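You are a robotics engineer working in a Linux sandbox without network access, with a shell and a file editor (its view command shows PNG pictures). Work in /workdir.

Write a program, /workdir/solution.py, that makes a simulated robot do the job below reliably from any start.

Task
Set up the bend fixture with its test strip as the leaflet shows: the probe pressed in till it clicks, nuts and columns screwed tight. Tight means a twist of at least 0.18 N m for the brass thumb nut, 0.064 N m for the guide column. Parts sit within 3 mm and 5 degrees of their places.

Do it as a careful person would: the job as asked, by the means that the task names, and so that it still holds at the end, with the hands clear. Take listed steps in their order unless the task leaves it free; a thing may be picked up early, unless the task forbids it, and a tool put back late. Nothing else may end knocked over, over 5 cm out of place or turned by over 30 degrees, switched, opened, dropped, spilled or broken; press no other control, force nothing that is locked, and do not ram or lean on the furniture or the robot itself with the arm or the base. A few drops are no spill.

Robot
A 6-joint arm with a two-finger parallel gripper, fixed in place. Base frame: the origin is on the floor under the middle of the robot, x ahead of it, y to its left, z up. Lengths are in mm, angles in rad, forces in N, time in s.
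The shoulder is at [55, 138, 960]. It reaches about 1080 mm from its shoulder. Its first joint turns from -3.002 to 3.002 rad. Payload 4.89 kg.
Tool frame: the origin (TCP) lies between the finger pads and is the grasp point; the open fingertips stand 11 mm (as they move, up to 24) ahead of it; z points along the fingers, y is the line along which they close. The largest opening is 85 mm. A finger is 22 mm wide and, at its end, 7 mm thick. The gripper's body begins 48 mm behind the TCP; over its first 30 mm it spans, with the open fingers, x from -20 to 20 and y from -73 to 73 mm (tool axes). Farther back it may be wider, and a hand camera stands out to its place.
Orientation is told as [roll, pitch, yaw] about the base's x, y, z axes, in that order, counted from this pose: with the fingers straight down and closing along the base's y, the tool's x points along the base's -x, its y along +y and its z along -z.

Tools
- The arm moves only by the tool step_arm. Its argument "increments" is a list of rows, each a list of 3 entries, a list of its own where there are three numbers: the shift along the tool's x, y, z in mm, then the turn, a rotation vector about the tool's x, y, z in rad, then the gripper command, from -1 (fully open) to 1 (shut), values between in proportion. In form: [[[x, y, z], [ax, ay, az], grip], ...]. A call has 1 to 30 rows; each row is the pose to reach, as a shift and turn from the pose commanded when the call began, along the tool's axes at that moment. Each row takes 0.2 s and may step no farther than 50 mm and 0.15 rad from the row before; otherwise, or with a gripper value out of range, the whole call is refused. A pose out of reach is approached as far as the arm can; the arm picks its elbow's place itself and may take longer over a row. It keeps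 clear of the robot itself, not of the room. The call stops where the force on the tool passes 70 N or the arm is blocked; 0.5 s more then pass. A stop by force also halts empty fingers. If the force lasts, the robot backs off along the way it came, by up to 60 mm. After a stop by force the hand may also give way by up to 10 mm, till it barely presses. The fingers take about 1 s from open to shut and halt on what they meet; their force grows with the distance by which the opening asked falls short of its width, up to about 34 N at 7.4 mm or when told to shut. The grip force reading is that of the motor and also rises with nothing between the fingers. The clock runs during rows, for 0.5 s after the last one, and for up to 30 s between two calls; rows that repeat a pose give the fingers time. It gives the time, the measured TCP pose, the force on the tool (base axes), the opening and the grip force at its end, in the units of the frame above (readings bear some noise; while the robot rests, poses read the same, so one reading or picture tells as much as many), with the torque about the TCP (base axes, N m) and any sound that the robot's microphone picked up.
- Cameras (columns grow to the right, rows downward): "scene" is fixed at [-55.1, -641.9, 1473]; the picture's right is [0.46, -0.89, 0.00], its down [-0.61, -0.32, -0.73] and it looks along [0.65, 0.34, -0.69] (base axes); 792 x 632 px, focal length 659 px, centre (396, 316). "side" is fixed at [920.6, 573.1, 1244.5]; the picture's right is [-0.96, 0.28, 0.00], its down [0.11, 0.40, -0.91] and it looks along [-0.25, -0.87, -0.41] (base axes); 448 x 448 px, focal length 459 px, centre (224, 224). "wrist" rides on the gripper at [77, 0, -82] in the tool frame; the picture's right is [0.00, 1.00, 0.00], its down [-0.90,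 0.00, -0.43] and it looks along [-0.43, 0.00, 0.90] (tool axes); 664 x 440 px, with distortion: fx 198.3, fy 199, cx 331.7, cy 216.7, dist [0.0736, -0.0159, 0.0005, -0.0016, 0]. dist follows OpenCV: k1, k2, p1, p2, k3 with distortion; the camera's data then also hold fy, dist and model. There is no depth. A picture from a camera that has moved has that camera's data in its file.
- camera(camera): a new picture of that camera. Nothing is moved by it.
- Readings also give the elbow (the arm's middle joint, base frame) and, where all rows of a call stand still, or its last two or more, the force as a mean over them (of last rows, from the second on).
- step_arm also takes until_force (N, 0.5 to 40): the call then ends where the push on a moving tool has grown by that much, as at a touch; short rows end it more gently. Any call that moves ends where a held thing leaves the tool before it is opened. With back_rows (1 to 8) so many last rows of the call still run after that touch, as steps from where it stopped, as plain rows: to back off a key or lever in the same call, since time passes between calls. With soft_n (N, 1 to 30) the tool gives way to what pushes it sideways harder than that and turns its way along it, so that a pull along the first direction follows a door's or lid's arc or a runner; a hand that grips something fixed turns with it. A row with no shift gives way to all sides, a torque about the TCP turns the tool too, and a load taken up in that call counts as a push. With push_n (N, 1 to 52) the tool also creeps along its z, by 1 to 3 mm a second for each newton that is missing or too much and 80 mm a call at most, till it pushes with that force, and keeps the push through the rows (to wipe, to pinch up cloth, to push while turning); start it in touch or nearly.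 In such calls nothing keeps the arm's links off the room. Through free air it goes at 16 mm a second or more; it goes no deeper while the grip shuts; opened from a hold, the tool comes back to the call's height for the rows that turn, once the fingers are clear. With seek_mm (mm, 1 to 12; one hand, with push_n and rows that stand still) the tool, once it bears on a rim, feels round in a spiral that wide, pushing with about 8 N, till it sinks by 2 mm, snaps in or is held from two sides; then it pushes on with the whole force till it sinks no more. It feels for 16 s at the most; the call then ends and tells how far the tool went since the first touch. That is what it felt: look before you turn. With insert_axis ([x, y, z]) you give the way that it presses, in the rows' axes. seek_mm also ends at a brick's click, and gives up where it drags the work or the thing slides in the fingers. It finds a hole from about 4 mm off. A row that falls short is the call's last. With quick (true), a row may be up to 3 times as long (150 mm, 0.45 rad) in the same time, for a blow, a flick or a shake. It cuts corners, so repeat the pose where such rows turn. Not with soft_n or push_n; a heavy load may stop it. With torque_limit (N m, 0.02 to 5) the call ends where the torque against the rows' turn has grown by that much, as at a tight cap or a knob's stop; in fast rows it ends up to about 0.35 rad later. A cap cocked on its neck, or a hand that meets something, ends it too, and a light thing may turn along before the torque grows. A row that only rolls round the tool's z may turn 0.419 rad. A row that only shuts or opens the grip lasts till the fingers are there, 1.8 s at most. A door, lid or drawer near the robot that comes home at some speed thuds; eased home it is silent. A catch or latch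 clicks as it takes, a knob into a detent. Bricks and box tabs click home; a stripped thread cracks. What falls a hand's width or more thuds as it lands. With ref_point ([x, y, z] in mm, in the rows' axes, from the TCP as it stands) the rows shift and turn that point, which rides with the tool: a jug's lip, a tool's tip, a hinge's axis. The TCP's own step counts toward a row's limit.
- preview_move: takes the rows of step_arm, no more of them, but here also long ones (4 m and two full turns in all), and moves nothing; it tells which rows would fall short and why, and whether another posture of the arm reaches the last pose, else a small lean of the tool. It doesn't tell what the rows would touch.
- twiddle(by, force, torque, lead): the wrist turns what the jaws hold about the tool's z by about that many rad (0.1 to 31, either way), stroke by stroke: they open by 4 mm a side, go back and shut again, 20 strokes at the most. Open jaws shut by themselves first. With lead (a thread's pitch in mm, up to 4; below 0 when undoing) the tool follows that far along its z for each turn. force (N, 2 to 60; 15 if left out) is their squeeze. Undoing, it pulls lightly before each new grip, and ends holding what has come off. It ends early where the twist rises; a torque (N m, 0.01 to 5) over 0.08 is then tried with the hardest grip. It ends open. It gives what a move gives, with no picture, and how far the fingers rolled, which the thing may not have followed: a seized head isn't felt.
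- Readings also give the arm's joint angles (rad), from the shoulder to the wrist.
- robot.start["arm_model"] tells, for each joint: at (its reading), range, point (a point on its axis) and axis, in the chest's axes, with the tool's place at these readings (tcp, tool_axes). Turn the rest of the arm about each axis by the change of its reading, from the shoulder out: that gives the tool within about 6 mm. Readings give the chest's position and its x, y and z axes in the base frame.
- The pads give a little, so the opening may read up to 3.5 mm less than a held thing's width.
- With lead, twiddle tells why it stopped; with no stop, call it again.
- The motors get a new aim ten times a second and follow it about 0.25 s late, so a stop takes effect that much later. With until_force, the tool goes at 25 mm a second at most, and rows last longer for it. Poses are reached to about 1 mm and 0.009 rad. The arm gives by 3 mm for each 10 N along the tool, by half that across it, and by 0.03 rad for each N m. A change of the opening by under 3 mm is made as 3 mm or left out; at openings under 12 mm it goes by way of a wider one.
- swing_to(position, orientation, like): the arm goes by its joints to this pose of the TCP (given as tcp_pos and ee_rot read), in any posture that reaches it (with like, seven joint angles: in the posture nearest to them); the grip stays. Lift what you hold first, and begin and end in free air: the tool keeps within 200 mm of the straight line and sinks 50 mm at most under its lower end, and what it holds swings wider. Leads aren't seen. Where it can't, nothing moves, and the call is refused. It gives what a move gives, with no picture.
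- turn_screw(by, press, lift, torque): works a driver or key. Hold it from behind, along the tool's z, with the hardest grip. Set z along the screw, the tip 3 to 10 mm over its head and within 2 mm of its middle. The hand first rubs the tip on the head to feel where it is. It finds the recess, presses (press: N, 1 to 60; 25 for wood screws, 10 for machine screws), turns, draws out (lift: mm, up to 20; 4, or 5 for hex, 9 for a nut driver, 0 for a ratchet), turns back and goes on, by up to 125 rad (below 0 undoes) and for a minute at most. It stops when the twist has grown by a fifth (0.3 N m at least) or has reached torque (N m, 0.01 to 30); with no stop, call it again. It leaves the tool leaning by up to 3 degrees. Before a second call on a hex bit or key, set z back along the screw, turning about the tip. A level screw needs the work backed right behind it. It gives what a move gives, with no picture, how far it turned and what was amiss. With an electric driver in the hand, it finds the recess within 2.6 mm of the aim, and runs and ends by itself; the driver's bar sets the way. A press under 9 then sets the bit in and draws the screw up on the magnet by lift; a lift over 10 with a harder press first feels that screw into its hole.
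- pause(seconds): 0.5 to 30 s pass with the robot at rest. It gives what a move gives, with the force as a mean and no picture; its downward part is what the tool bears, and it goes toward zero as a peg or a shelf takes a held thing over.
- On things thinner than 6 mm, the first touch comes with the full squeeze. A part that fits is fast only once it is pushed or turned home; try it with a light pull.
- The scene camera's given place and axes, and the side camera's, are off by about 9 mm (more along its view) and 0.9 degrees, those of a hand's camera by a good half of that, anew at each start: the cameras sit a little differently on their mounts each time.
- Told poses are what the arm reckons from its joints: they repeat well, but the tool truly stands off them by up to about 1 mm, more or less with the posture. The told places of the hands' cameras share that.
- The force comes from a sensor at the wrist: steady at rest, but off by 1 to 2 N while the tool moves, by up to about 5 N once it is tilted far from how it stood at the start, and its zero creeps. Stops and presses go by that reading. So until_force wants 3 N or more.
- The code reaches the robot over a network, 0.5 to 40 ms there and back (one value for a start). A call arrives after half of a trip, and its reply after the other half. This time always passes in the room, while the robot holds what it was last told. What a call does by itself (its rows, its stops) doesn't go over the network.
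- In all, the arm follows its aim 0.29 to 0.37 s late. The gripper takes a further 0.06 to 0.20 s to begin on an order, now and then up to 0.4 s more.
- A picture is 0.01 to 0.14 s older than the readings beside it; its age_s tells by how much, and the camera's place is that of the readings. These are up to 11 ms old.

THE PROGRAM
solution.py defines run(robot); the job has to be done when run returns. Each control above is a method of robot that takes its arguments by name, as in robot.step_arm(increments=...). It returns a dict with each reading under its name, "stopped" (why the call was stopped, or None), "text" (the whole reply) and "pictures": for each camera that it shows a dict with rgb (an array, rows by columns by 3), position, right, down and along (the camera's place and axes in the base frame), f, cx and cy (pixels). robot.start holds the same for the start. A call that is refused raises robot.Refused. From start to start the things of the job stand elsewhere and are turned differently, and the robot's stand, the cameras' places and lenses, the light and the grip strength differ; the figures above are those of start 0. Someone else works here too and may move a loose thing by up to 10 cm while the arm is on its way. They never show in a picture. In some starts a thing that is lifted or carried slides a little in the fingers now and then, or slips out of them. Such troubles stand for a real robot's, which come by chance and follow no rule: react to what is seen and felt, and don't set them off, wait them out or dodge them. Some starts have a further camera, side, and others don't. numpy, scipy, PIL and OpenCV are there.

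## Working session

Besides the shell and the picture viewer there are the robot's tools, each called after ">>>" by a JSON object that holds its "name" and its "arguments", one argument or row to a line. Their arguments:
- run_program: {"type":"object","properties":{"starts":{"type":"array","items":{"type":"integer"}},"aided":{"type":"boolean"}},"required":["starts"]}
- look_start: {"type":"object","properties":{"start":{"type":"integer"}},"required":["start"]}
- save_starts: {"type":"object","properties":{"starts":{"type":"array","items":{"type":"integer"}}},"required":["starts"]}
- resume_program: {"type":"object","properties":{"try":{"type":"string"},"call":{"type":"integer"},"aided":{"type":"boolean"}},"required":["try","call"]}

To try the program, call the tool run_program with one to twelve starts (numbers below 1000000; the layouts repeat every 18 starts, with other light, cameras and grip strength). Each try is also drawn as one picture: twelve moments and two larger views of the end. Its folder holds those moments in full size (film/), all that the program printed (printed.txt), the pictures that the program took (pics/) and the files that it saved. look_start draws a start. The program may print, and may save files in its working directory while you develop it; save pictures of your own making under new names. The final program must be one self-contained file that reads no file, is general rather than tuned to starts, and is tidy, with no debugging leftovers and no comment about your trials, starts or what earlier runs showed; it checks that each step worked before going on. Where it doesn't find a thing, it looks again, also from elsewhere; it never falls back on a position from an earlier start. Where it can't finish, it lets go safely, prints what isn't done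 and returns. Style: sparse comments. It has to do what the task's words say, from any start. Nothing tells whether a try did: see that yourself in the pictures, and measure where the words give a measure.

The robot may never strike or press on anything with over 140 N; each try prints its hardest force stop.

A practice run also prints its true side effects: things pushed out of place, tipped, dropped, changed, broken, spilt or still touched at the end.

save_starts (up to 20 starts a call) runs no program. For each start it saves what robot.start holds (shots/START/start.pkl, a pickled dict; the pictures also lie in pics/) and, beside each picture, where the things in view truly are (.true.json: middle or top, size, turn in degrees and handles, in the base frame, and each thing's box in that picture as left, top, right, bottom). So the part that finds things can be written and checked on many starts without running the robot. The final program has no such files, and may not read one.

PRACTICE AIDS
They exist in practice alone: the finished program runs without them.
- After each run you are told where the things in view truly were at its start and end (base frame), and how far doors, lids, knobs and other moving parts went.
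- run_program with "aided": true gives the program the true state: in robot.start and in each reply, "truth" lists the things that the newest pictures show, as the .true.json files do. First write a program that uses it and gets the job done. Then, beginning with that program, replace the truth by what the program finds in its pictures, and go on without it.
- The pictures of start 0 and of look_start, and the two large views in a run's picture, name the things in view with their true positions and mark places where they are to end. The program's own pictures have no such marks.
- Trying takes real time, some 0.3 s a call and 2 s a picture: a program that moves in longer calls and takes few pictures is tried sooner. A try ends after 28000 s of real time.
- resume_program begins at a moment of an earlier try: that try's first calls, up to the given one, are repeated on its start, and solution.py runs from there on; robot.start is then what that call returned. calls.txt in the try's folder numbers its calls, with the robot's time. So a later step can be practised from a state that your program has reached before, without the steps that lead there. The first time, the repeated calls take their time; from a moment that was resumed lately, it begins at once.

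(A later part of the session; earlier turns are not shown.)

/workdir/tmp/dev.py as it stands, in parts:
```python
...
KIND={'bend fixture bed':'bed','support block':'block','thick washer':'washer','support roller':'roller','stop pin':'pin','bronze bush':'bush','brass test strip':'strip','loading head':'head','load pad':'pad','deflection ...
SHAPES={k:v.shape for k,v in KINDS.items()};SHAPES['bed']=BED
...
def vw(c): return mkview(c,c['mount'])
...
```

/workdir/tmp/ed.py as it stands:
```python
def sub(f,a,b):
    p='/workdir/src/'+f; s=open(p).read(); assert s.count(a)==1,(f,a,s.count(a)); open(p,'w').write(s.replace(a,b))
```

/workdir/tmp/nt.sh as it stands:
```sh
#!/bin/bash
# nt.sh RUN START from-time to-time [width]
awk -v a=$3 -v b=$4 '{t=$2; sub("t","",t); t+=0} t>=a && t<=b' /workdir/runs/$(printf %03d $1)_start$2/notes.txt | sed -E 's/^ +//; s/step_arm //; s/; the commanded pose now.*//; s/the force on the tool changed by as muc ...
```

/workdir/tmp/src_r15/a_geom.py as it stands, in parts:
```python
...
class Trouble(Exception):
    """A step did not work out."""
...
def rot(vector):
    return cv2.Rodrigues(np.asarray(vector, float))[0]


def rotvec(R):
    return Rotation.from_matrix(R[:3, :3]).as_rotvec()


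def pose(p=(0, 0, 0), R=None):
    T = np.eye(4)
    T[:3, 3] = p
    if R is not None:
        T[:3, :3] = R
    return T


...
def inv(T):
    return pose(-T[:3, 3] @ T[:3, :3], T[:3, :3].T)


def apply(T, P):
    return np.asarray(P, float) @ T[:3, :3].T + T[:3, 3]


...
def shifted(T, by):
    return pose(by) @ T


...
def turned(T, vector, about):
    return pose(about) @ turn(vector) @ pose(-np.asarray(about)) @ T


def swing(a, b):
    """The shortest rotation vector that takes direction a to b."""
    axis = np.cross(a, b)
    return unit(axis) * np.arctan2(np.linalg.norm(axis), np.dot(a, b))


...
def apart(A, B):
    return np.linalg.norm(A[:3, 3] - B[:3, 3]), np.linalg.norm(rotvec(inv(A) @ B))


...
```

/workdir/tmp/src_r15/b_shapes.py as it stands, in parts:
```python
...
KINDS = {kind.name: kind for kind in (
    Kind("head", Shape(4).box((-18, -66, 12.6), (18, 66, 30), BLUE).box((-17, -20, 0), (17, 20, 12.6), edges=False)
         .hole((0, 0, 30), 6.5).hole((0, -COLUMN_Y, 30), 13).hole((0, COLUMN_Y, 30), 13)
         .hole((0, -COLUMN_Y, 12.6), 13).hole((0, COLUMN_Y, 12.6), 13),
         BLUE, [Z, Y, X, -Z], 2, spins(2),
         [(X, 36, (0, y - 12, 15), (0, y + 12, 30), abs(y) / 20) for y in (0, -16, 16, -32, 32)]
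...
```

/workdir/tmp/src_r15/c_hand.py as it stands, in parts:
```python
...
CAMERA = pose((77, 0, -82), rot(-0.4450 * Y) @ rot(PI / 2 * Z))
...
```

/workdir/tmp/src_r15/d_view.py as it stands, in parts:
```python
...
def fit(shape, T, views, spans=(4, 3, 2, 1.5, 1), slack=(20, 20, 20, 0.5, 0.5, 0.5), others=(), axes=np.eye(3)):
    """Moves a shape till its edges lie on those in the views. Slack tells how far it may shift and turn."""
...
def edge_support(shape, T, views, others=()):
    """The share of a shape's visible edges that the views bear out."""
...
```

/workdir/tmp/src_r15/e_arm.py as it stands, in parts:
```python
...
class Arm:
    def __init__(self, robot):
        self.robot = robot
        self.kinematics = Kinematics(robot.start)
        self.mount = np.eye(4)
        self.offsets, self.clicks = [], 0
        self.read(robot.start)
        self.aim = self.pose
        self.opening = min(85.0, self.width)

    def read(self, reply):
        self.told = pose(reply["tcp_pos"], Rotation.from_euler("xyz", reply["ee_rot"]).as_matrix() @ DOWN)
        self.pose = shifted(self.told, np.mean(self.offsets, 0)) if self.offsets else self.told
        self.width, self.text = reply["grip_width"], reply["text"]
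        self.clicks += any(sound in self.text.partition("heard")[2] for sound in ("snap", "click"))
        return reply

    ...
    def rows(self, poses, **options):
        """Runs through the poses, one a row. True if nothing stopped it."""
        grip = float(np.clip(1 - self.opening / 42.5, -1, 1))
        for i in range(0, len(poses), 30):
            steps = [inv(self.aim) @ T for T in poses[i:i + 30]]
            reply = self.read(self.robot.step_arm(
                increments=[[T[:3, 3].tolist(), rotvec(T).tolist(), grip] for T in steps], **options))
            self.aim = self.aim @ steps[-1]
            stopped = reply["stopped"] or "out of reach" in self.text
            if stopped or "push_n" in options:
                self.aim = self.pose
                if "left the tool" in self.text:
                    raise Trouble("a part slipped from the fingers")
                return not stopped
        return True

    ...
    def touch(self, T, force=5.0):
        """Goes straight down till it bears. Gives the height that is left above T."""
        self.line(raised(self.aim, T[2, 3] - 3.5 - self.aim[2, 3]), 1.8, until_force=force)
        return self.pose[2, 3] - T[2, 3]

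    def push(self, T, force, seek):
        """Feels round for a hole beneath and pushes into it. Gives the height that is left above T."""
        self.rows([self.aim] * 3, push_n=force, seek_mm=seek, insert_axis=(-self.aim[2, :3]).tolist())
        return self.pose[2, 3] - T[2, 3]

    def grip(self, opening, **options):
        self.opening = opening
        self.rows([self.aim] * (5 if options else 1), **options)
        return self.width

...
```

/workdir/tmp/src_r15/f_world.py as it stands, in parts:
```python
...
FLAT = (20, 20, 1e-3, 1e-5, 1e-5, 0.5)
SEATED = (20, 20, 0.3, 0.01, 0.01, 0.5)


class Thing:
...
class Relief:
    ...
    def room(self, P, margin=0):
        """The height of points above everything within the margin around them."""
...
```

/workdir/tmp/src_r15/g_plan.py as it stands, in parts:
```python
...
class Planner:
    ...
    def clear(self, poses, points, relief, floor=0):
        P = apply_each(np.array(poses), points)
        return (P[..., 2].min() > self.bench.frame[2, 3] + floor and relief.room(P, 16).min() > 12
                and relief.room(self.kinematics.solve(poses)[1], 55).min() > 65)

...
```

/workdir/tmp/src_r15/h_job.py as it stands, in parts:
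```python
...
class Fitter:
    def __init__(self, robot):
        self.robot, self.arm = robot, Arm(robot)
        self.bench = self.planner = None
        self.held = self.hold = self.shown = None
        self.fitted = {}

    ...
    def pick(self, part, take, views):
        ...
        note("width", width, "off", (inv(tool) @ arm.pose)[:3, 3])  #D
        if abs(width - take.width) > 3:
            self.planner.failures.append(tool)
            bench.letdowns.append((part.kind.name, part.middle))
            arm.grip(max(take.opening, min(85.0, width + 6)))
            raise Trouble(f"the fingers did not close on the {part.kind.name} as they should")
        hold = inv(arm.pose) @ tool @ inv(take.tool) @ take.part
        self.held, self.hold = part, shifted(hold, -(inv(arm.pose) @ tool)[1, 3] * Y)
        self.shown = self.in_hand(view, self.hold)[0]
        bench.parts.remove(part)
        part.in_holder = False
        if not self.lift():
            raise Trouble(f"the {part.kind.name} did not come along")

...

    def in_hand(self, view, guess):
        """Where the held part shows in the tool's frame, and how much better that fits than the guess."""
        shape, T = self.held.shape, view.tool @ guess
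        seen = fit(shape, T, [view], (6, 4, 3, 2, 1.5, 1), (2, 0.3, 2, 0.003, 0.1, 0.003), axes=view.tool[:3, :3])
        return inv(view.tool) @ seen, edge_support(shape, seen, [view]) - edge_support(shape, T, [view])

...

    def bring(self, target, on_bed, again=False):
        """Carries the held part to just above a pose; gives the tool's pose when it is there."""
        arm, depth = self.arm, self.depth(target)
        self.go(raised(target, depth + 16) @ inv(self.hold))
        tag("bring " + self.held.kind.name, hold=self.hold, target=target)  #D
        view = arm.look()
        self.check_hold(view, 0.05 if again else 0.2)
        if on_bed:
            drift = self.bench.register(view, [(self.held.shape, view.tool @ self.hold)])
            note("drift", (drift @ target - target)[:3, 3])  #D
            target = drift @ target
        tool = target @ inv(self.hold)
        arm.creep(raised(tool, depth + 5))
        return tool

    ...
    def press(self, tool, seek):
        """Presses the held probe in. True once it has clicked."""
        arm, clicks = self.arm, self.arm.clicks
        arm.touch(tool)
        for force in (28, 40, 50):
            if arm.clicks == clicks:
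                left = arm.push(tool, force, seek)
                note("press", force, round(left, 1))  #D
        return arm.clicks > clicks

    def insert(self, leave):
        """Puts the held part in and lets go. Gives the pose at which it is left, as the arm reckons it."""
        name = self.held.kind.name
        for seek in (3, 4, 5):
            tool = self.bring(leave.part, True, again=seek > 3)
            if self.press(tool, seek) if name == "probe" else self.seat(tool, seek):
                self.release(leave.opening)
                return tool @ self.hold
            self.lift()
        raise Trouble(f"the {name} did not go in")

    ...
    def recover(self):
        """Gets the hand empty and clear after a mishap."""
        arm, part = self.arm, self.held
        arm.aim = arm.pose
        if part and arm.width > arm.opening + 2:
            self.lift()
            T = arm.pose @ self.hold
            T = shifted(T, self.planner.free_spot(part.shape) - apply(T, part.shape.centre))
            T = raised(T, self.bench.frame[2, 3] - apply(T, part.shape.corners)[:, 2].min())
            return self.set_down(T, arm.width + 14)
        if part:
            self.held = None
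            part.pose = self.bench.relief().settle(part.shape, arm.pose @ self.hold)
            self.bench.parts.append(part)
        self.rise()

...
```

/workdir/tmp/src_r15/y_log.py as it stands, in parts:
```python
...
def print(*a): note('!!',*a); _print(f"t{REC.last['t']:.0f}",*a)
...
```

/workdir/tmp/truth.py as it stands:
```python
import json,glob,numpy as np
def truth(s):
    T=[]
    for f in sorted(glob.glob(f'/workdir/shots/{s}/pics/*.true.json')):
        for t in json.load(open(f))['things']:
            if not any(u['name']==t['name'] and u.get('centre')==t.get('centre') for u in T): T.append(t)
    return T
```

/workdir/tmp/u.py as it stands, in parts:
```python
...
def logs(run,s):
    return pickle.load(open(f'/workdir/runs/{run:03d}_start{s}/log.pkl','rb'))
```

View /workdir/tmp/a.png

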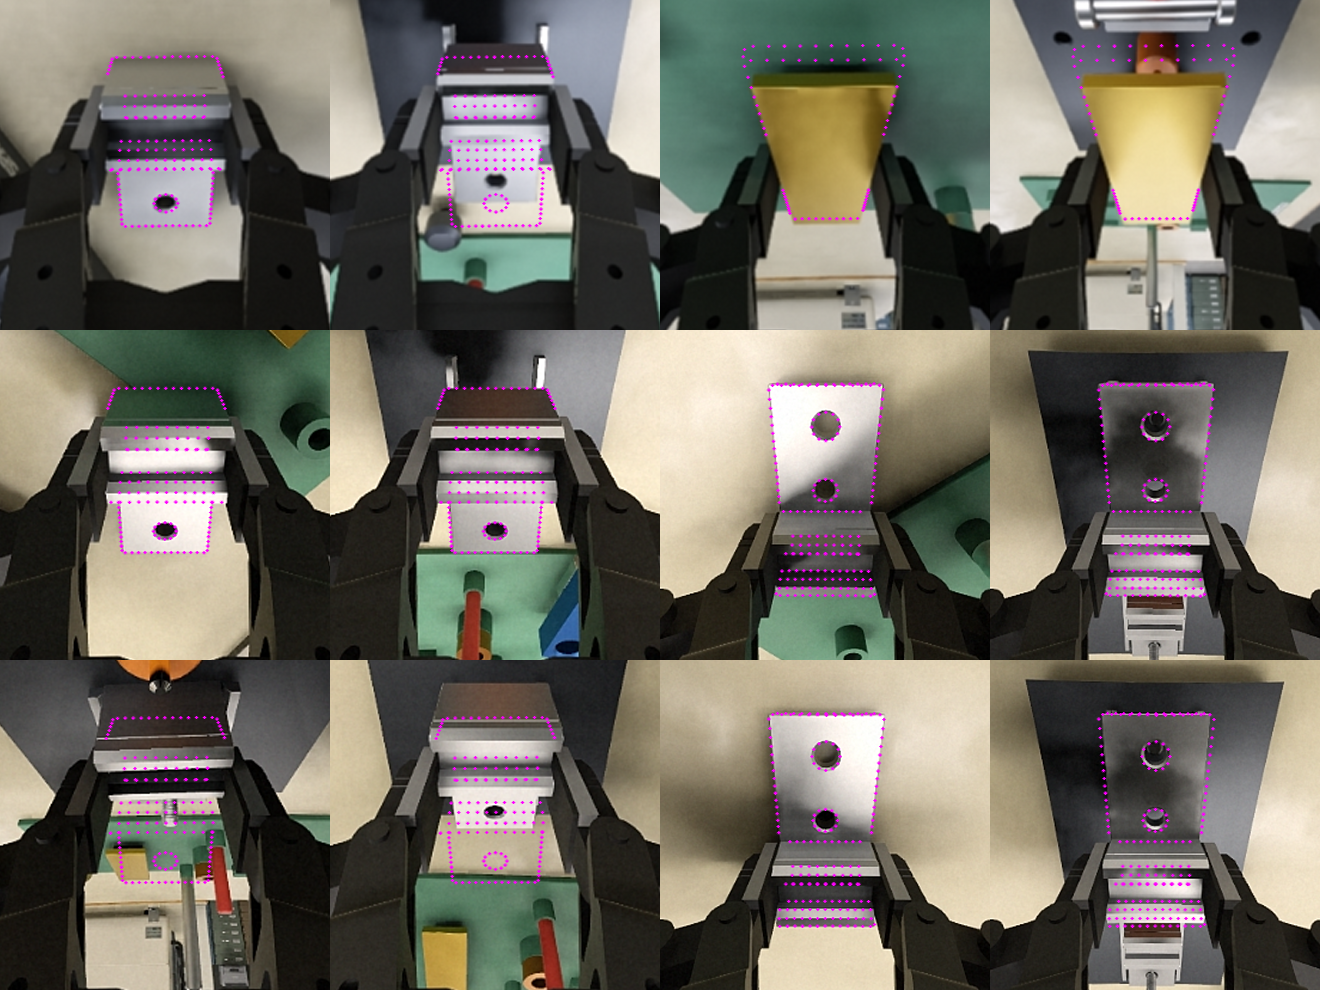

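```bash
cd /workdir; cat > tmp/w4.py <<'E'
exec(open('/workdir/tmp/dev.py').read())
run=int(sys.argv[1]);out=[]
for d in sorted(glob.glob(f'/workdir/runs/{run:03d}_*')):
    s=int(d.split('start')[1]);l=logs(run,s);g=None
    for c in l:
        if c['tag'].startswith('grip'): g=c;h0=None
        if c['tag'].startswith('bring'):
            n=c['tag'].split()[1];S=SHAPES[n];r=[]
            if h0 is None:h0=c['hold']
            for k in (g,c):
                tool=pose(k['position'],np.array([k['right'],k['down'],k['along']]).T)@inv(CAMERA);T=tool@h0
                t=k['truth'];t=t if isinstance(t,list) else t['things']
                t=[x for x in t if KIND.get(x['name'])==n and np.linalg.norm(x['centre']-apply(T,S.centre))<35]
                r.append((t[0]['centre']-apply(T,S.centre),t[0]['tilt'],round(np.degrees(np.arccos(np.clip(T[2,2],-1,1)))),tool) if t else None)
            out.append((run,s,n,g,c,h0,r))
            if r[1] is not None and (np.linalg.norm(r[1][0]+[0,0,.4])>1.9 or (n not in('roller','washer','strip') and abs(r[1][1]-r[1][2])>2)):
                print(s,n,c['n'],'grip',r[0] and (r[0][0]@r[0][3][:3,:3]).round(1),'bring',(r[1][0]@r[1][3][:3,:3]).round(1),r[1][1:3],'tooltilt',round(np.degrees(np.arccos(min(1,-r[1][3][2,2])))))
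print(len(out),sum(o[-1][1] is not None for o in out))
pickle.dump(out,open(f'/workdir/tmp/holds{run}.pkl','wb'))
E
python3 tmp/w4.py 15; python3 tmp/w4.py 14 | grep -v washer; tmp/nt.sh 15 49 300 350 | grep -v '^#'; tmp/nt.sh 15 49 445 500 | grep -v '^#'
```

```text
36 block 149 grip [-0.5 -0.7  0.2] bring [1.9 0.2 0.4] (1, 1) tooltilt 1
36 nut 252 grip [ 0.  -0.9 -1.8] bring [ 0.3 -0.9 -1.4] (5, 0) tooltilt 0
37 nut 240 grip [ 0.6 -0.2 -0.5] bring [ 0.3 -0.9 -0.8] (5, 1) tooltilt 1
37 roller 323 grip [ 1.  -1.4  0.4] bring [ 1.9 -0.3  0.2] (1, 90) tooltilt 0
39 probe 67 grip [-1.5 -0.5  0.6] bring [ 1.  -1.7  0.6] (90, 90) tooltilt 1
39 probe 86 grip [ 0.3 -1.9  1. ] bring [ 1.  -2.8  1.1] (1, 0) tooltilt 52
39 block 110 grip [ 0.3 -1.8  1. ] bring [-2.1  0.3  1.1] (1, 1) tooltilt 1
39 block 133 grip [ 1.9 -1.4  0.8] bring [-2.3  0.8  0.8] (1, 1) tooltilt 1
39 washer 156 grip [ 0.1 -1.7  0.5] bring [ 0.1 -2.2  0.8] (0, 180) tooltilt 0
39 washer 179 grip [-0.4 -2.3  0.5] bring [-0.3 -2.2  0.3] (0, 180) tooltilt 0
39 nut 234 grip [ 0.4 -2.   0.1] bring [ 0.6 -2.1  1. ] (0, 0) tooltilt 0
39 roller 289 grip [ 1.1 -2.   1.1] bring [ 0.8 -2.4  0.9] (15, 90) tooltilt 7
39 roller 308 grip [-2.3 -1.2 -0.4] bring [ 1.8 -0.6 -0.4] (18, 90) tooltilt 0
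39 pin 331 grip [-0.5 -1.7 -0.3] bring [-0.2 -2.4  0.8] (0, 0) tooltilt 0
39 pin 354 grip [ 0.6 -2.  -0.4] bring [ 0.1 -2.3  0.6] (1, 1) tooltilt 1
39 strip 377 grip [ 2.3 -0.8  1.2] bring [ 2.4 -0.6  0.9] (0, 179) tooltilt 1
39 head 458 grip [-0.7 -1.2  0.8] bring [ 0.3 -2.3  1. ] (0, 0) tooltilt 0
39 bush 481 grip [-0.6 -1.3  0.8] bring [ 0.7 -2.   0.5] (0, 0) tooltilt 1
39 bush 504 grip [ 0.6 -2.6  0.8] bring [ 0.3 -1.9  0.6] (1, 1) tooltilt 0
39 pad 527 grip [ 2.  -1.3 -0.8] bring [ 1.  -1.8 -0.8] (2, 0) tooltilt 1
40 block 85 grip [ 2.2 -0.6  0.6] bring [-1.4 -0.7 12.6] (0, 0) tooltilt 0
40 block 95 grip [ 2.2 -0.6  0.6] bring [-1.8 -0.5 10.6] (3, 0) tooltilt 0
40 block 105 grip [ 2.2 -0.6  0.6] bring [-0.2 -0.4  9. ] (2, 1) tooltilt 1
40 block 116 grip [ 2.2 -0.6  0.6] bring [-0.3 -0.1  9.8] (0, 1) tooltilt 1
40 block 158 grip [-0.2 -1.7  1.1] bring [-1.8 -0.5  0.7] (0, 1) tooltilt 8
40 washer 204 grip [ 1.9 -1.9  0.4] bring [ 1.8 -1.1  0.5] (1, 179) tooltilt 1
40 nut 260 grip [ 1.2 -1.6  1.2] bring [ 1.3 -2.   0.5] (0, 0) tooltilt 0
40 roller 294 grip [ 2.  -1.6 -1.3] bring [ 1.4  0.5 -1. ] (1, 90) tooltilt 0
40 roller 317 grip [ 1.9 -1.  -0.2] bring [ 2.6  0.3 -0.4] (1, 90) tooltilt 1
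40 pin 340 grip [ 0.3 -2.3 -0.3] bring [ 1.  -1.7 -0.1] (1, 1) tooltilt 1
40 pin 363 grip [ 2.  -1.4 -0.4] bring [ 1.2 -1.5  0.2] (1, 1) tooltilt 1
40 strip 427 grip [-6.3  0.3  4. ] bring [-5.8  0.3  3.8] (1, 0) tooltilt 30
40 strip 467 grip [24.8 -0.1  3.1] bring [24.5  0.4  3.9] (12, 180) tooltilt 0
40 strip 477 grip [24.8 -0.1  3.1] bring [25.2  0.5  1.4] (16, 180) tooltilt 0
40 strip 487 grip [24.8 -0.1  3.1] bring [26.4  0.7 -0.4] (16, 180) tooltilt 0
40 strip 498 grip [24.8 -0.1  3.1] bring [25.8  0.7  0.6] (14, 178) tooltilt 2
40 strip 518 grip [-28.7   0.1   0.3] bring [-25.3   0.9   1.7] (1, 180) tooltilt 0
41 probe 61 grip [0.9 1.5 0.7] bring [ 1.9 -1.4 -1.1] (1, 0) tooltilt 53
41 probe 70 grip [0.9 1.5 0.7] bring [-2.2 -1.7 -3.9] (6, 0) tooltilt 53
41 block 94 grip [-1.  -2.2  0.4] bring [-2.3 -1.   1.1] (0, 0) tooltilt 1
41 block 117 grip [-0.3 -2.1  0.6] bring [ 2.7  0.1 -0.4] (0, 0) tooltilt 23
41 washer 142 grip [-0.6 -2.5  0.1] bring [ 1.1 -2.   1.1] (0, 180) tooltilt 0
41 washer 165 grip [-1.5 -1.7  1.1] bring [ 1.5 -2.5  1. ] (0, 180) tooltilt 1
41 nut 220 grip [ 1.  -1.1 -1. ] bring [ 0.6 -1.9 -0.6] (5, 1) tooltilt 1
41 roller 254 grip [-1.  -2.1  0.5] bring [2.1 0.9 1.3] (129, 90) tooltilt 0
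41 pin 300 grip [ 0.4 -2.1 -0.6] bring [ 0.3 -2.4 -0.2] (0, 0) tooltilt 0
41 pin 323 grip [ 1.1 -1.7 -0.7] bring [ 1.5 -2.2  0. ] (1, 0) tooltilt 0
41 strip 346 grip [ 2.3  0.  -0.9] bring [ 2.5  0.3 -0.5] (1, 0) tooltilt 22
41 head 432 grip [ 1.5 -1.7  0.8] bring [ 0.3 -2.1  0.7] (1, 0) tooltilt 0
41 bush 455 grip [ 1.  -1.7  0.6] bring [ 1.2 -1.8  0.3] (1, 1) tooltilt 1
41 bush 478 grip [ 1.1 -2.2  0.4] bring [ 1.2 -2.5  0.9] (1, 1) tooltilt 1
41 pad 501 grip [ 0.9 -2.1 -0.2] bring [ 1.  -2.3  0.4] (0, 0) tooltilt 0
43 nut 236 grip [-1.7  0.4  0. ] bring [-2.1  0.7 -0.4] (4, 0) tooltilt 0
43 pin 339 grip [-1.6  0.1 -0.6] bring [-2.   0.4  0.2] (1, 0) tooltilt 0
43 bush 466 grip [-0.6  0.9  0.5] bring [-1.4  1.3  0.9] (1, 0) tooltilt 0
44 block 110 grip [ 0.9  1.4 -0. ] bring [-0.2  1.7 -0.6] (0, 0) tooltilt 1
44 washer 156 grip [-0.8  2.1  0.8] bring [-1.2  1.6  0.7] (0, 179) tooltilt 1
44 nut 211 grip [-1.1  0.9 -0.3] bring [-2.   1.8  0.6] (0, 1) tooltilt 1
44 roller 243 grip [-2.4  0.1 -1.5] bring [-2.1 -1.8 -1.8] (2, 90) tooltilt 1
44 pin 312 grip [-1.6  1.1 -0.8] bring [-1.6  2.1 -0.1] (0, 0) tooltilt 0
44 strip 335 grip [-1.6 -0.4  0.6] bring [-1.9 -1.2  0.4] (1, 179) tooltilt 1
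44 bush 462 grip [-1.   1.6  0.3] bring [-1.2  1.8  0.4] (0, 0) tooltilt 0
44 pad 485 grip [-0.8  2.1 -0.5] bring [-1.6  1.5 -0.4] (0, 1) tooltilt 1
45 probe 67 grip [-1.7 -1.1  0.3] bring [-1.8  0.9  0.8] (90, 90) tooltilt 1
45 block 110 grip [-1.3 -1.4  0.6] bring [-1.9  0.9  0.6] (0, 0) tooltilt 0
45 block 134 grip [-1.8 -0.   0.5] bring [ 1.7 -0.2  1.2] (0, 0) tooltilt 7
45 nut 238 grip [-0.5 -1.6 -0.8] bring [-1.  -2.2 -0.5] (5, 0) tooltilt 0
45 roller 296 grip [-1.  -0.9  1. ] bring [ 2.3 -0.8  0.6] (5, 90) tooltilt 0
45 roller 319 grip [ 1.2 -1.3  0.7] bring [ 2.2 -1.4  0.8] (0, 90) tooltilt 1
45 pin 342 grip [-1.7 -1.2 -0.6] bring [-1.2 -1.5 -0.1] (0, 1) tooltilt 0
45 strip 389 grip [ 2.1 -1.   0.5] bring [ 1.8 -1.3  0.5] (0, 179) tooltilt 1
45 head 470 grip [-1.8  1.2  0.1] bring [-0.9 -1.8 -0.1] (1, 0) tooltilt 0
45 bush 516 grip [-0.2 -2.2  0.7] bring [ 0.4 -1.3  5.7] (0, 0) tooltilt 0
47 probe 89 grip [ 1.1 -0.3  1.8] bring [ 2.2 -0.3 -0.9] (1, 0) tooltilt 52
47 roller 269 grip [3.6 0.3 0.9] bring [1.6 1.3 0.9] (1, 90) tooltilt 1
47 roller 323 grip [ 1.6  0.3 -1.1] bring [ 0.1  1.5 -1.6] (6, 90) tooltilt 1
47 pin 346 grip [ 1.4 -0.3 -0.2] bring [ 1.8 -0.6  0.3] (0, 0) tooltilt 0
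47 pin 369 grip [ 1.7  0.5 -0.3] bring [ 1.9  0.2 -0.2] (0, 0) tooltilt 0
47 head 473 grip [-0.2 -0.5  1.1] bring [ 2.1 -0.5  1. ] (1, 0) tooltilt 0
49 probe 61 grip [0.9 1.7 1.1] bring [2.  0.7 1.4] (91, 90) tooltilt 23
49 probe 80 grip [2.1 0.1 1.3] bring [ 0.1 -0.8  2.7] (2, 1) tooltilt 53
49 probe 89 grip [2.1 0.1 1.3] bring [ 2.7 -0.6  1.1] (5, 0) tooltilt 52
49 block 196 grip [13.6  2.  14.8] bring [10.4  0.6 12.4] (11, 0) tooltilt 0
49 block 206 grip [13.6  2.  14.8] bring [10.3  0.6  4.2] (16, 2) tooltilt 2
49 block 216 grip [13.6  2.  14.8] bring [11.1  0.9  1.5] (22, 0) tooltilt 0
49 block 227 grip [13.6  2.  14.8] bring [9.3 0.9 3. ] (9, 9) tooltilt 9
49 block 270 grip [ 0.8 -1.1  1.2] bring [ 0.2 -1.3  4. ] (3, 0) tooltilt 0
49 washer 316 grip [0.3 0.9 1.2] bring [0.8 0.4 2.1] (0, 179) tooltilt 1
49 roller 423 grip [1.5 1.  1.6] bring [-0.7  1.6  2. ] (0, 90) tooltilt 0
49 roller 447 grip [ 0.9 -1.   1.5] bring [-0.2  1.2  3.9] (138, 90) tooltilt 0
49 pin 470 grip [1.4 0.7 0.4] bring [1.7 0.8 1.2] (1, 0) tooltilt 0
49 bush 648 grip [0.9 0.6 1.5] bring [1.3 0.8 1.8] (0, 1) tooltilt 1
49 pad 671 grip [1.8 0.6 0.2] bring [1.2 0.5 3.2] (1, 1) tooltilt 1
51 block 155 grip [-0.3  2.1  0.4] bring [-0.  -2.   0.3] (0, 0) tooltilt 0
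51 nut 256 grip [-1.1 -1.6  0.1] bring [-2.1 -0.5  0.5] (0, 1) tooltilt 1
51 roller 290 grip [-1.  -1.8 -0.2] bring [-0.1 -2.   0.1] (2, 90) tooltilt 0
51 pin 336 grip [-1.5  0.7 -0.5] bring [-2.  -0.1  0.5] (0, 1) tooltilt 1
51 head 463 grip [-1.   1.6  0.5] bring [-2.1 -0.1  1. ] (0, 1) tooltilt 1
53 nut 214 grip [-0.1  0.   0.6] bring [ 0.6 -0.4  0.1] (5, 0) tooltilt 0
247 206
20 block 127 grip [-1.5 -0.4  1.7] bring [0.3 1.8 1.6] (1, 0) tooltilt 0
20 nut 228 grip [-0.6 -1.2  2. ] bring [-1.4 -0.8  1.7] (0, 0) tooltilt 0
20 roller 261 grip [-0.8  1.1  1.6] bring [-0.4 -1.1  1.9] (1, 90) tooltilt 0
20 roller 284 grip [0.5 1.1 1.8] bring [ 1.6 -1.4  2.4] (14, 90) tooltilt 1
20 strip 354 grip [ 0.7 -1.3  1. ] bring [ 0.3 -1.1  2. ] (0, 180) tooltilt 0
20 bush 458 grip [-1.   1.   1.8] bring [-1.4 -0.3  2. ] (0, 0) tooltilt 0
21 block 104 grip [0.6 0.1 0.8] bring [-0.6 -1.7  1.6] (1, 1) tooltilt 1
22 probe 61 grip [-0.3  1.9  1. ] bring [-1.6  1.4  0.7] (1, 0) tooltilt 53
23 probe 73 grip [-1.3 -2.1  0. ] bring [-1.7  0.3  1.8] (1, 0) tooltilt 52
23 block 97 grip [ 0.3  2.9 -0.5] bring [ 2.2  0.7 -0.1] (1, 0) tooltilt 0
23 block 121 grip [ 0.1  2.6 -0.4] bring [-2.3 -1.8  0.3] (1, 1) tooltilt 15
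24 probe 63 grip [-0.2 -1.9  0.4] bring [-1.1  1.3  1.6] (0, 0) tooltilt 45
24 block 147 grip [-0.5  1.3  0.6] bring [1.8 0.9 0.9] (1, 1) tooltilt 1
30 probe 61 grip [-1.9  0.6  1.1] bring [-0.1  1.6  1.8] (90, 91) tooltilt 1
31 roller 308 grip [-1.2 -0.5  1.1] bring [-2.8 -0.2  0.8] (138, 90) tooltilt 1
33 block 86 grip [ 0.1 -1.3  1.2] bring [1.7 0.7 1.2] (0, 0) tooltilt 1
34 probe 88 grip [0.5 0.  1.9] bring [1.2 1.5 1.9] (0, 0) tooltilt 53
34 block 135 grip [-0.8  0.7  1.4] bring [1.6 1.  1.4] (0, 1) tooltilt 1
34 strip 361 grip [-1.6 -1.5  1.9] bring [-1.2 -1.4  1. ] (0, 180) tooltilt 0
34 head 442 grip [-0.6  1.   1.3] bring [-1.4  1.   1.6] (0, 0) tooltilt 0
34 bush 465 grip [-0.1  0.8  1.5] bring [-1.3  1.5  2. ] (0, 0) tooltilt 0
34 pad 512 grip [0.1 2.2 0.7] bring [-1.5  0.9  1.4] (1, 1) tooltilt 0
98 88
142 t314 seek 24.0
143 t331 seek 24.3
146 t334 hold 0.28 0.15 [ 1.83 0.05 -2.31] -3.1
146 t334 drift [-0.1 0.01 0.01]
149 t337 touch 28.0
150 t338 touch 28.0
163 t448 seek 28.6
164 t450 !! Trying again: the block did not go in.
169 t455 inspect block 0.33 0.31 9.4mm 176.1deg
175 t460 inspect more block 0.31 0.28 20.2mm 175.8deg
175 t460 !! Trying again: there is no way to grasp the block.
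180 t467 inspect block 0.36 0.36 18.4mm 175.8deg
186 t473 inspect more block 0.34 0.31 18.8mm 172.1deg
186 t473 move 0.9 True 25 0 54
188 t480 hover 0.34 0.3 0.2mm 0.6deg
193 t486 width 40.5 off [-0.13 1.48 0.18]
196 t490 hold 0.41 0.26 [-0.28 0. -0.54] 1.5
196 t490 drift [-0.1 0.05 0.07]
199 t495 touch 16.0
200 t497 touch 16.0
```

```bash
cd /workdir; tmp/nt.sh 15 49 190 452 | grep -v -E "^[0-9]+ t[0-9]+ (seek|inspect|move|hover|width)" | cut -c1-135; tmp/nt.sh 15 41 110 190 | grep -v -E "^[0-9]+ t[0-9]+ (seek|inspect|move|hover|width)"| cut -c1-135;  grep -h " press " runs/015_start*/notes.txt | cut -d' ' -f4- | tr '\n' ';'
```

```text
#86 t192.9 {push_n: 50,seek_mm: 3} p[772.5,-296.3,789.6] F[2.47,-0.89,6.05] w19.7 went: [5.4,3.3,-0.8]
86 t193 press 50 5.7
89 t196 hold 0.58 0.27 [1.15 0.13 0. ] -2.1
89 t196 drift [-0.27 -0.27 -0.26]
#92 t200.5 {until_force: 5.0} p[763.1,-295.1,793.6] F[2.4,-0.5,-0.9] w20.0 row 8: force
#93 t206.4 {push_n: 28,seek_mm: 4} p[762.8,-296.5,783.7] F[3.01,0.06,8.86] w19.7 went: [-0.3,-1.2,-9.8] | heard: snap | row 3: sank-or-
93 t206 press 28 1.3
99 t214 verify probe 0.68 [ 0.11 -0.04 -0.62] 0.4
99 t214 == STEP block 1
113 t235 hold 0.7 0.03 [0.12 0.1 0.01] 0.1
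113 t235 drift [ 0.06 -0.09 0.12]
#116 t241.5 {until_force: 5.0} p[733.1,-313.7,788.5] F[-0.4,-0.1,-2.0] w40.0 row 20: force
116 t242 touch -0.4
122 t248 verify block 0.69 [-0.68 0.54 -0.18] 0.7
122 t248 == STEP block -1
136 t274 hold 0.67 0.03 [ 0.17 0.04 -0.56] 1.1
136 t274 drift [ 0.07 -0.04 -0. ]
#139 t278.4 {until_force: 5.0} p[802.7,-244.1,813.6] F[-0.6,1.4,3.6] w31.6 row 9: force
139 t278 touch 24.4
#140 t279.6 {until_force: 5.0} p[802.7,-244.2,813.7] F[0.4,0.0,0.4] w31.6 row 3: force
140 t280 touch 24.5
#141 t296.9 {push_n: 8,seek_mm: 3} p[801.9,-240.4,813.3] F[0.09,0.56,7.83] w32.4 went: [-1.0,4.2,-0.2]
#142 t313.9 {push_n: 8,seek_mm: 3} p[800.5,-240.0,813.2] F[-1.39,-1.21,8.31] w32.1 went: [-1.4,0.5,-0.1]
#143 t330.8 {push_n: 20,seek_mm: 3} p[802.6,-243.9,813.5] F[1.02,0.77,8.0] w31.6 went: [1.9,-3.9,0.2]
146 t334 hold 0.28 0.15 [ 1.83 0.05 -2.31] -3.1
146 t334 drift [-0.1 0.01 0.01]
#149 t337.1 {until_force: 5.0} p[800.8,-245.3,813.5] F[1.8,-0.8,-0.2] w31.6 row 4: force
149 t337 touch 28.0
#150 t338.4 {until_force: 5.0} p[801.0,-245.5,813.5] F[0.3,-0.4,1.2] w31.6 row 4: force
150 t338 touch 28.0
#151 t355.8 {push_n: 8,seek_mm: 4} p[803.6,-248.7,812.7] F[-1.35,-1.82,8.37] w32.4 went: [2.4,-2.9,-0.6]
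#152 t372.7 {push_n: 8,seek_mm: 4} p[805.4,-248.7,813.2] F[0.91,0.33,8.39] w32.1 went: [1.8,-0.1,0.2]
#153 t389.6 {push_n: 20,seek_mm: 4} p[805.4,-246.5,813.1] F[-1.42,-1.84,8.18] w32.4 went: [-0.1,2.4,0.1]
156 t392 hold 0.25 0.09 [-0.14 -0.02 0.81] -3.6
156 t392 drift [ 0.02 -0.15 -0.08]
#159 t396.0 {until_force: 5.0} p[800.1,-246.9,813.1] F[-0.1,-0.6,1.0] w32.1 row 5: force
159 t396 touch 28.4
#160 t397.2 {until_force: 5.0} p[800.2,-247.0,813.1] F[-0.1,0.1,1.3] w32.1 row 4: force
160 t397 touch 28.4
#161 t414.5 {push_n: 8,seek_mm: 5} p[800.0,-248.3,813.0] F[4.81,3.28,8.06] w32.1 went: [-0.8,-1.0,0.2]
#162 t431.4 {push_n: 8,seek_mm: 5} p[805.8,-246.6,812.9] F[0.52,-0.78,8.26] w32.4 went: [5.9,1.8,-0.2]
#163 t448.4 {push_n: 20,seek_mm: 5} p[808.7,-246.8,813.3] F[-2.21,-2.29,7.92] w32.4 went: [2.9,-0.3,0.3]
164 t450 !! Trying again: the block did not go in.
61 t112 hold 0.72 0.1 [ 0.28 0.15 -0.93] -1.0
61 t112 drift [0.13 0.13 0.2 ]
#64 t115.4 {until_force: 5.0} p[716.8,-309.9,795.7] F[0.3,1.6,-4.5] w20.1 row 8: force
#65 t132.6 {push_n: 28,seek_mm: 3} p[717.2,-310.1,790.8] F[-0.51,2.22,7.11] w19.5 went: [0.8,-0.6,-3.8]
65 t133 press 28 6.5
#66 t149.4 {push_n: 40,seek_mm: 3} p[718.8,-313.7,789.4] F[-0.49,1.35,7.27] w20.1 went: [1.3,-3.5,-1.5]
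66 t149 press 40 5.1
#67 t166.2 {push_n: 50,seek_mm: 3} p[717.1,-311.9,788.6] F[0.11,2.5,6.49] w20.1 went: [-1.6,1.7,-0.7]
67 t166 press 50 4.3
70 t169 hold 0.3 0.07 [-0.28 0.04 -1.02] -0.9
70 t169 drift [ 0.09 -0.04 0.3 ]
#73 t173.4 {until_force: 5.0} p[718.9,-310.1,792.5] F[1.1,1.8,-0.5] w19.5 row 10: force
#74 t178.0 {push_n: 28,seek_mm: 4} p[716.4,-309.6,783.6] F[0.25,2.31,12.07] w19.5 went: [-1.9,0.2,-9.0] | heard: snap | row 3: sank-or-
74 t178 press 28 -0.2
80 t186 verify probe 0.56 [-0.59 0.62 -0.16] 0.4
80 t186 == STEP block 1
28 -0.8;28 1.4;28 3.4;28 -1.2;28 6.5;40 5.1;50 4.3;28 -0.2;28 -1.8;28 -1.4;28 -2.7;28 -0.5;28 7.8;40 6.6;50 5.7;28 1.3;28 0.1;28 2.0;
```

```bash
cd /workdir; cd tmp; python3 - <<'E'
from ed import sub
sub('e_arm.py','''            stopped = reply["stopped"] or "out of reach" in self.text
            if stopped or "push_n" in options:
                self.aim = self.pose
                if "left the tool" in self.text:
                    raise Trouble("a part slipped from the fingers")
''','''            if self.loaded and self.width < self.opening + 2:
                self.loaded = False
                raise Trouble("a part slipped from the fingers")
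            stopped = reply["stopped"] or "out of reach" in self.text
            if stopped or "push_n" in options:
                self.aim = self.pose
''')
sub('e_arm.py','self.offsets, self.clicks = [], 0','self.offsets, self.clicks, self.loaded = [], 0, False')
sub('e_arm.py','''        self.opening = opening
        self.rows([self.aim] * (5''','''        self.opening, self.loaded = opening, False
        self.rows([self.aim] * (5''')
sub('e_arm.py','T[2, 3] - 3.5 - self.aim[2, 3])','T[2, 3] - 2 - 0.3 * force - self.aim[2, 3])')
sub('h_job.py','if part and arm.width > arm.opening + 2:','if arm.loaded:')
sub('h_job.py','''        self.shown = self.in_hand(view, self.hold)[0]
''','''        self.shown, self.lifted = inv(view.tool) @ self.in_hand(view, view.tool @ self.hold), arm.pose[2, :3]
''')
sub('h_job.py','        part.in_holder = False\n','        part.in_holder, arm.loaded = False, True\n')
sub('h_job.py','self.held = self.hold = self.shown = None','self.held = self.hold = self.shown = self.lifted = None')
s=open('../src/h_job.py').read(); a=s.index('    def in_hand('); b=s.index('    def bring(')
s=s[:a]+'''    def in_hand(self, view, T):
        """Fits the held part as it can shift and swing between the pads."""
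        slack = (2, 0.3, 2, 0.003, 0.1, 0.003)
        return fit(self.held.shape, T, [view], (6, 4, 3, 2, 1.5, 1), slack, axes=view.tool[:3, :3])

    def check_hold(self, view, bumped):
        """Follows a part that has slid down in the fingers or, less likely unless it was bumped, has swung."""
        shape, T = self.held.shape, view.tool @ self.shown
        tries = [(0, T)]
        for up, slide in itertools.product((Z, view.tool[:3, :3] @ self.lifted), (0, 4, 8, 12, 16)):
            slid = fit(shape, shifted(T, -slide * up), [view], slack=SLIDING, axes=rot(swing(Z, up)))
            tries.append((0.06 + 0.006 * apart(T, slid)[0], slid))
        doubt, slid = max(tries, key=lambda entry: edge_support(shape, entry[1], [view]) - entry[0])
        for angle in (0, -0.15, 0.15, -0.3, 0.3):
            swung = self.in_hand(view, turned(slid, angle * view.tool[:3, 1], apply(view.tool, 12 * Z)))
            tries.append((doubt + (0.06 if bumped else 0.22) + 0.2 * abs(angle), swung))
        _, seen = max(tries, key=lambda entry: edge_support(shape, entry[1], [view]) - entry[0])
        shown = inv(view.tool) @ seen
        note("hold", round(edge_support(shape, seen, [view]), 2), round(edge_support(shape, seen, [view]) - edge_support(shape, T, [view]), 2), apply(shown - self.shown, shape.centre), np.degrees(rotvec(shown @ inv(self.shown))[1]).round(1))  #D
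        self.hold, self.shown = shown @ inv(self.shown) @ self.hold, shown

'''+s[b:]
open('../src/h_job.py','w').write(s)
sub('h_job.py','self.check_hold(view, 0.05 if again else 0.2)','self.check_hold(view, bumped)')
sub('h_job.py','on_bed, again=False','on_bed, bumped=False')
sub('h_job.py','again=seek > 3','bumped=seek > 3')
sub('h_job.py','depth + 16)','depth + 18)')
sub('g_plan.py','relief.room(P, 16).min() > 12','relief.room(P, 16).min() > 15')
sub('f_world.py','SEATED = (20, 20, 0.3, 0.01, 0.01, 0.5)\n','SEATED = (20, 20, 0.3, 0.01, 0.01, 0.5)\nSLIDING = (0.05, 0.05, 5, 0.001, 0.001, 0.001)\n')
sub('h_job.py','''        for force in (28, 40, 50):
            if arm.clicks == clicks:
                left = arm.push(tool, force, seek)
                note("press", force, round(left, 1))  #D
''','''        left = arm.push(tool, 10 * seek - 2, 3)
        note("press", round(left, 1))  #D
        if arm.clicks == clicks:
            left = arm.touch(tool, min(40, 11 * seek))
            note("plain press", round(left, 1))  #D
''')
E
cat > w5.py <<'E'
exec(open('/workdir/tmp/dev.py').read())
note=lambda *a:None
F=Fitter.__new__(Fitter);n=0;pg=None
for r in (15,14):
  for run,s,name,g,c,h0,tr in pickle.load(open(f'/workdir/tmp/holds{r}.pkl','rb')):
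    if (run,s,name) in((15,49,'block'),(15,40,'strip'),(15,40,'column')) and c['n']!=270: continue
    for k in (g,c): k['rgb']=cv2.imdecode(k['png'],1)
    a,b=vw(g),vw(c);F.held=Thing(SHAPES[name],None,KINDS[name]);F.hold=h0;F.shown=inv(a.tool)@F.in_hand(a,a.tool@h0);F.lifted=a.tool[2,:3]
    F.check_hold(b,pg is g);d=apply(F.hold-h0,SHAPES[name].centre);ang=np.degrees(rotvec(F.hold@inv(h0))[1]);n+=1
    t=None if None in tr else ((tr[1][0]-tr[0][0])@b.tool[:3,:3]).round(1)
    if np.linalg.norm(d)>1.2 or abs(ang)>1.5 or (t is not None and np.linalg.norm(t)>2.6): print(s,name,c['n'],'again'*(pg is g),d.round(1),round(ang,1),'true',t,tr[1] and tr[1][1:3])
    pg=g
print(n)
E
python3 w5.py; cd ..; for k in inspect verify; do grep -h " $k [a-z]* 0" runs/015_start{3*,41,43,44,45,47,5*}/notes.txt runs/014_start{20,31,34}/notes.txt| awk '$5>0.2{print $4,$5}' | sort -k1,1 -k2,2n | awk '{if(c[$1]++<4) o[$1]=o[$1]" "$2} END{for(k in o) printf "%s%s; ",k,o[k]; print ""}'; done
```

```text
37 roller 274  [-0.  -0.   2.3] 0.0 true [0.2 0.5 0.3] (1, 90)
37 pad 544  [-0.   0.   1.2] 0.0 true [-0.3 -0.4  1.8] (0, 0)
40 block 85  [ 0.  -0.1 12.6] -0.0 true [ 0.8 -0.4 12. ] (0, 0)
40 block 95 again [ 0.   0.  10.2] -3.2 true [ 0.4 -0.2 10. ] (3, 0)
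40 block 105 again [ 0.9 -0.   8.8] -4.1 true [ 2.  -0.1  8.4] (2, 1)
40 block 116 again [0.9 0.2 9.3] -1.4 true [1.9 0.2 9.3] (0, 1)
41 probe 70 again [-1.   0.2 -5.3] -12.3 true [-3.3 -0.6 -3. ] (6, 0)
41 roller 254  [ 0.2 -0.5  3.6] 0.0 true [-0.1  0.3  0.6] (129, 90)
45 roller 319  [ 0.  -0.   5.3] -0.0 true [ 0.4 -1.3  0.2] (0, 90)
45 bush 516  [ 0.  -0.   4.6] -0.0 true [1.1 0.7 5. ] (0, 0)
47 roller 323  [-0.4  0.6  3.5] 0.0 true [ 0.4  0.  -0.4] (6, 90)
49 probe 89 again [1.  0.2 0.2] -2.0 true [ 4.2  0.2 -0.7] (5, 0)
49 block 270  [0.  0.  2.4] -0.0 true [-0.5 -0.2  2.8] (3, 0)
49 roller 423  [-0.1 -0.   7.2] 0.0 true [0.3 0.1 0.4] (0, 90)
49 roller 447  [-0. -0.  2.] 0.0 true [0.5 0.1 2.3] (138, 90)
49 pad 671  [-0.  -0.   1.9] 0.0 true [-0.3 -0.6  3. ] (1, 1)
51 column 434  [ 0.  -0.   1.3] -0.0 true None None
51 bush 509  [ 0.  -0.   1.4] 0.0 true [-0.3 -0.1  0.6] (1, 0)
20 roller 261  [0.  0.  4.2] -0.0 true [0.  0.2 0.3] (1, 90)
20 roller 284  [-0.1  0.   0.5] 0.0 true [ 3.  -1.8  0.8] (14, 90)
23 probe 73  [ 1.  -0.3 -2.6] -0.0 true [-0.6 -0.8 -0. ] (1, 0)
31 roller 308  [ 0. -0. -0.] 0.0 true [-4.  -0.6 -0.3] (138, 90)
326
column 0.42 0.45 0.48 0.5; strip 0.61 0.61 0.63 0.64; washer 0.71 0.71 0.72 0.74; pad 0.56 0.61 0.62 0.65; nut 0.45 0.47 0.48 0.51; block 0.39 0.41 0.44 0.51; bush 0.56 0.57 0.6 0.61; roller 0.31 0.34 0.35 0.36; probe 0.46 0.46 0.5 0.51; pin 0.61 0.62 0.62 0.66; head 0.52 0.54 0.58 0.6; 
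column 0.48 0.49 0.51 0.54; strip 0.63 0.67 0.67 0.68; washer 0.24 0.25 0.26 0.26; pad 0.55 0.58 0.59 0.6; nut 0.57 0.57 0.57 0.58; block 0.62 0.63 0.64 0.65; bush 0.57 0.62 0.62 0.64; roller 0.47 0.47 0.48 0.51; probe 0.53 0.54 0.56 0.56; pin 0.52 0.56 0.59 0.61; head 0.56 0.59 0.6 0.61; 
```

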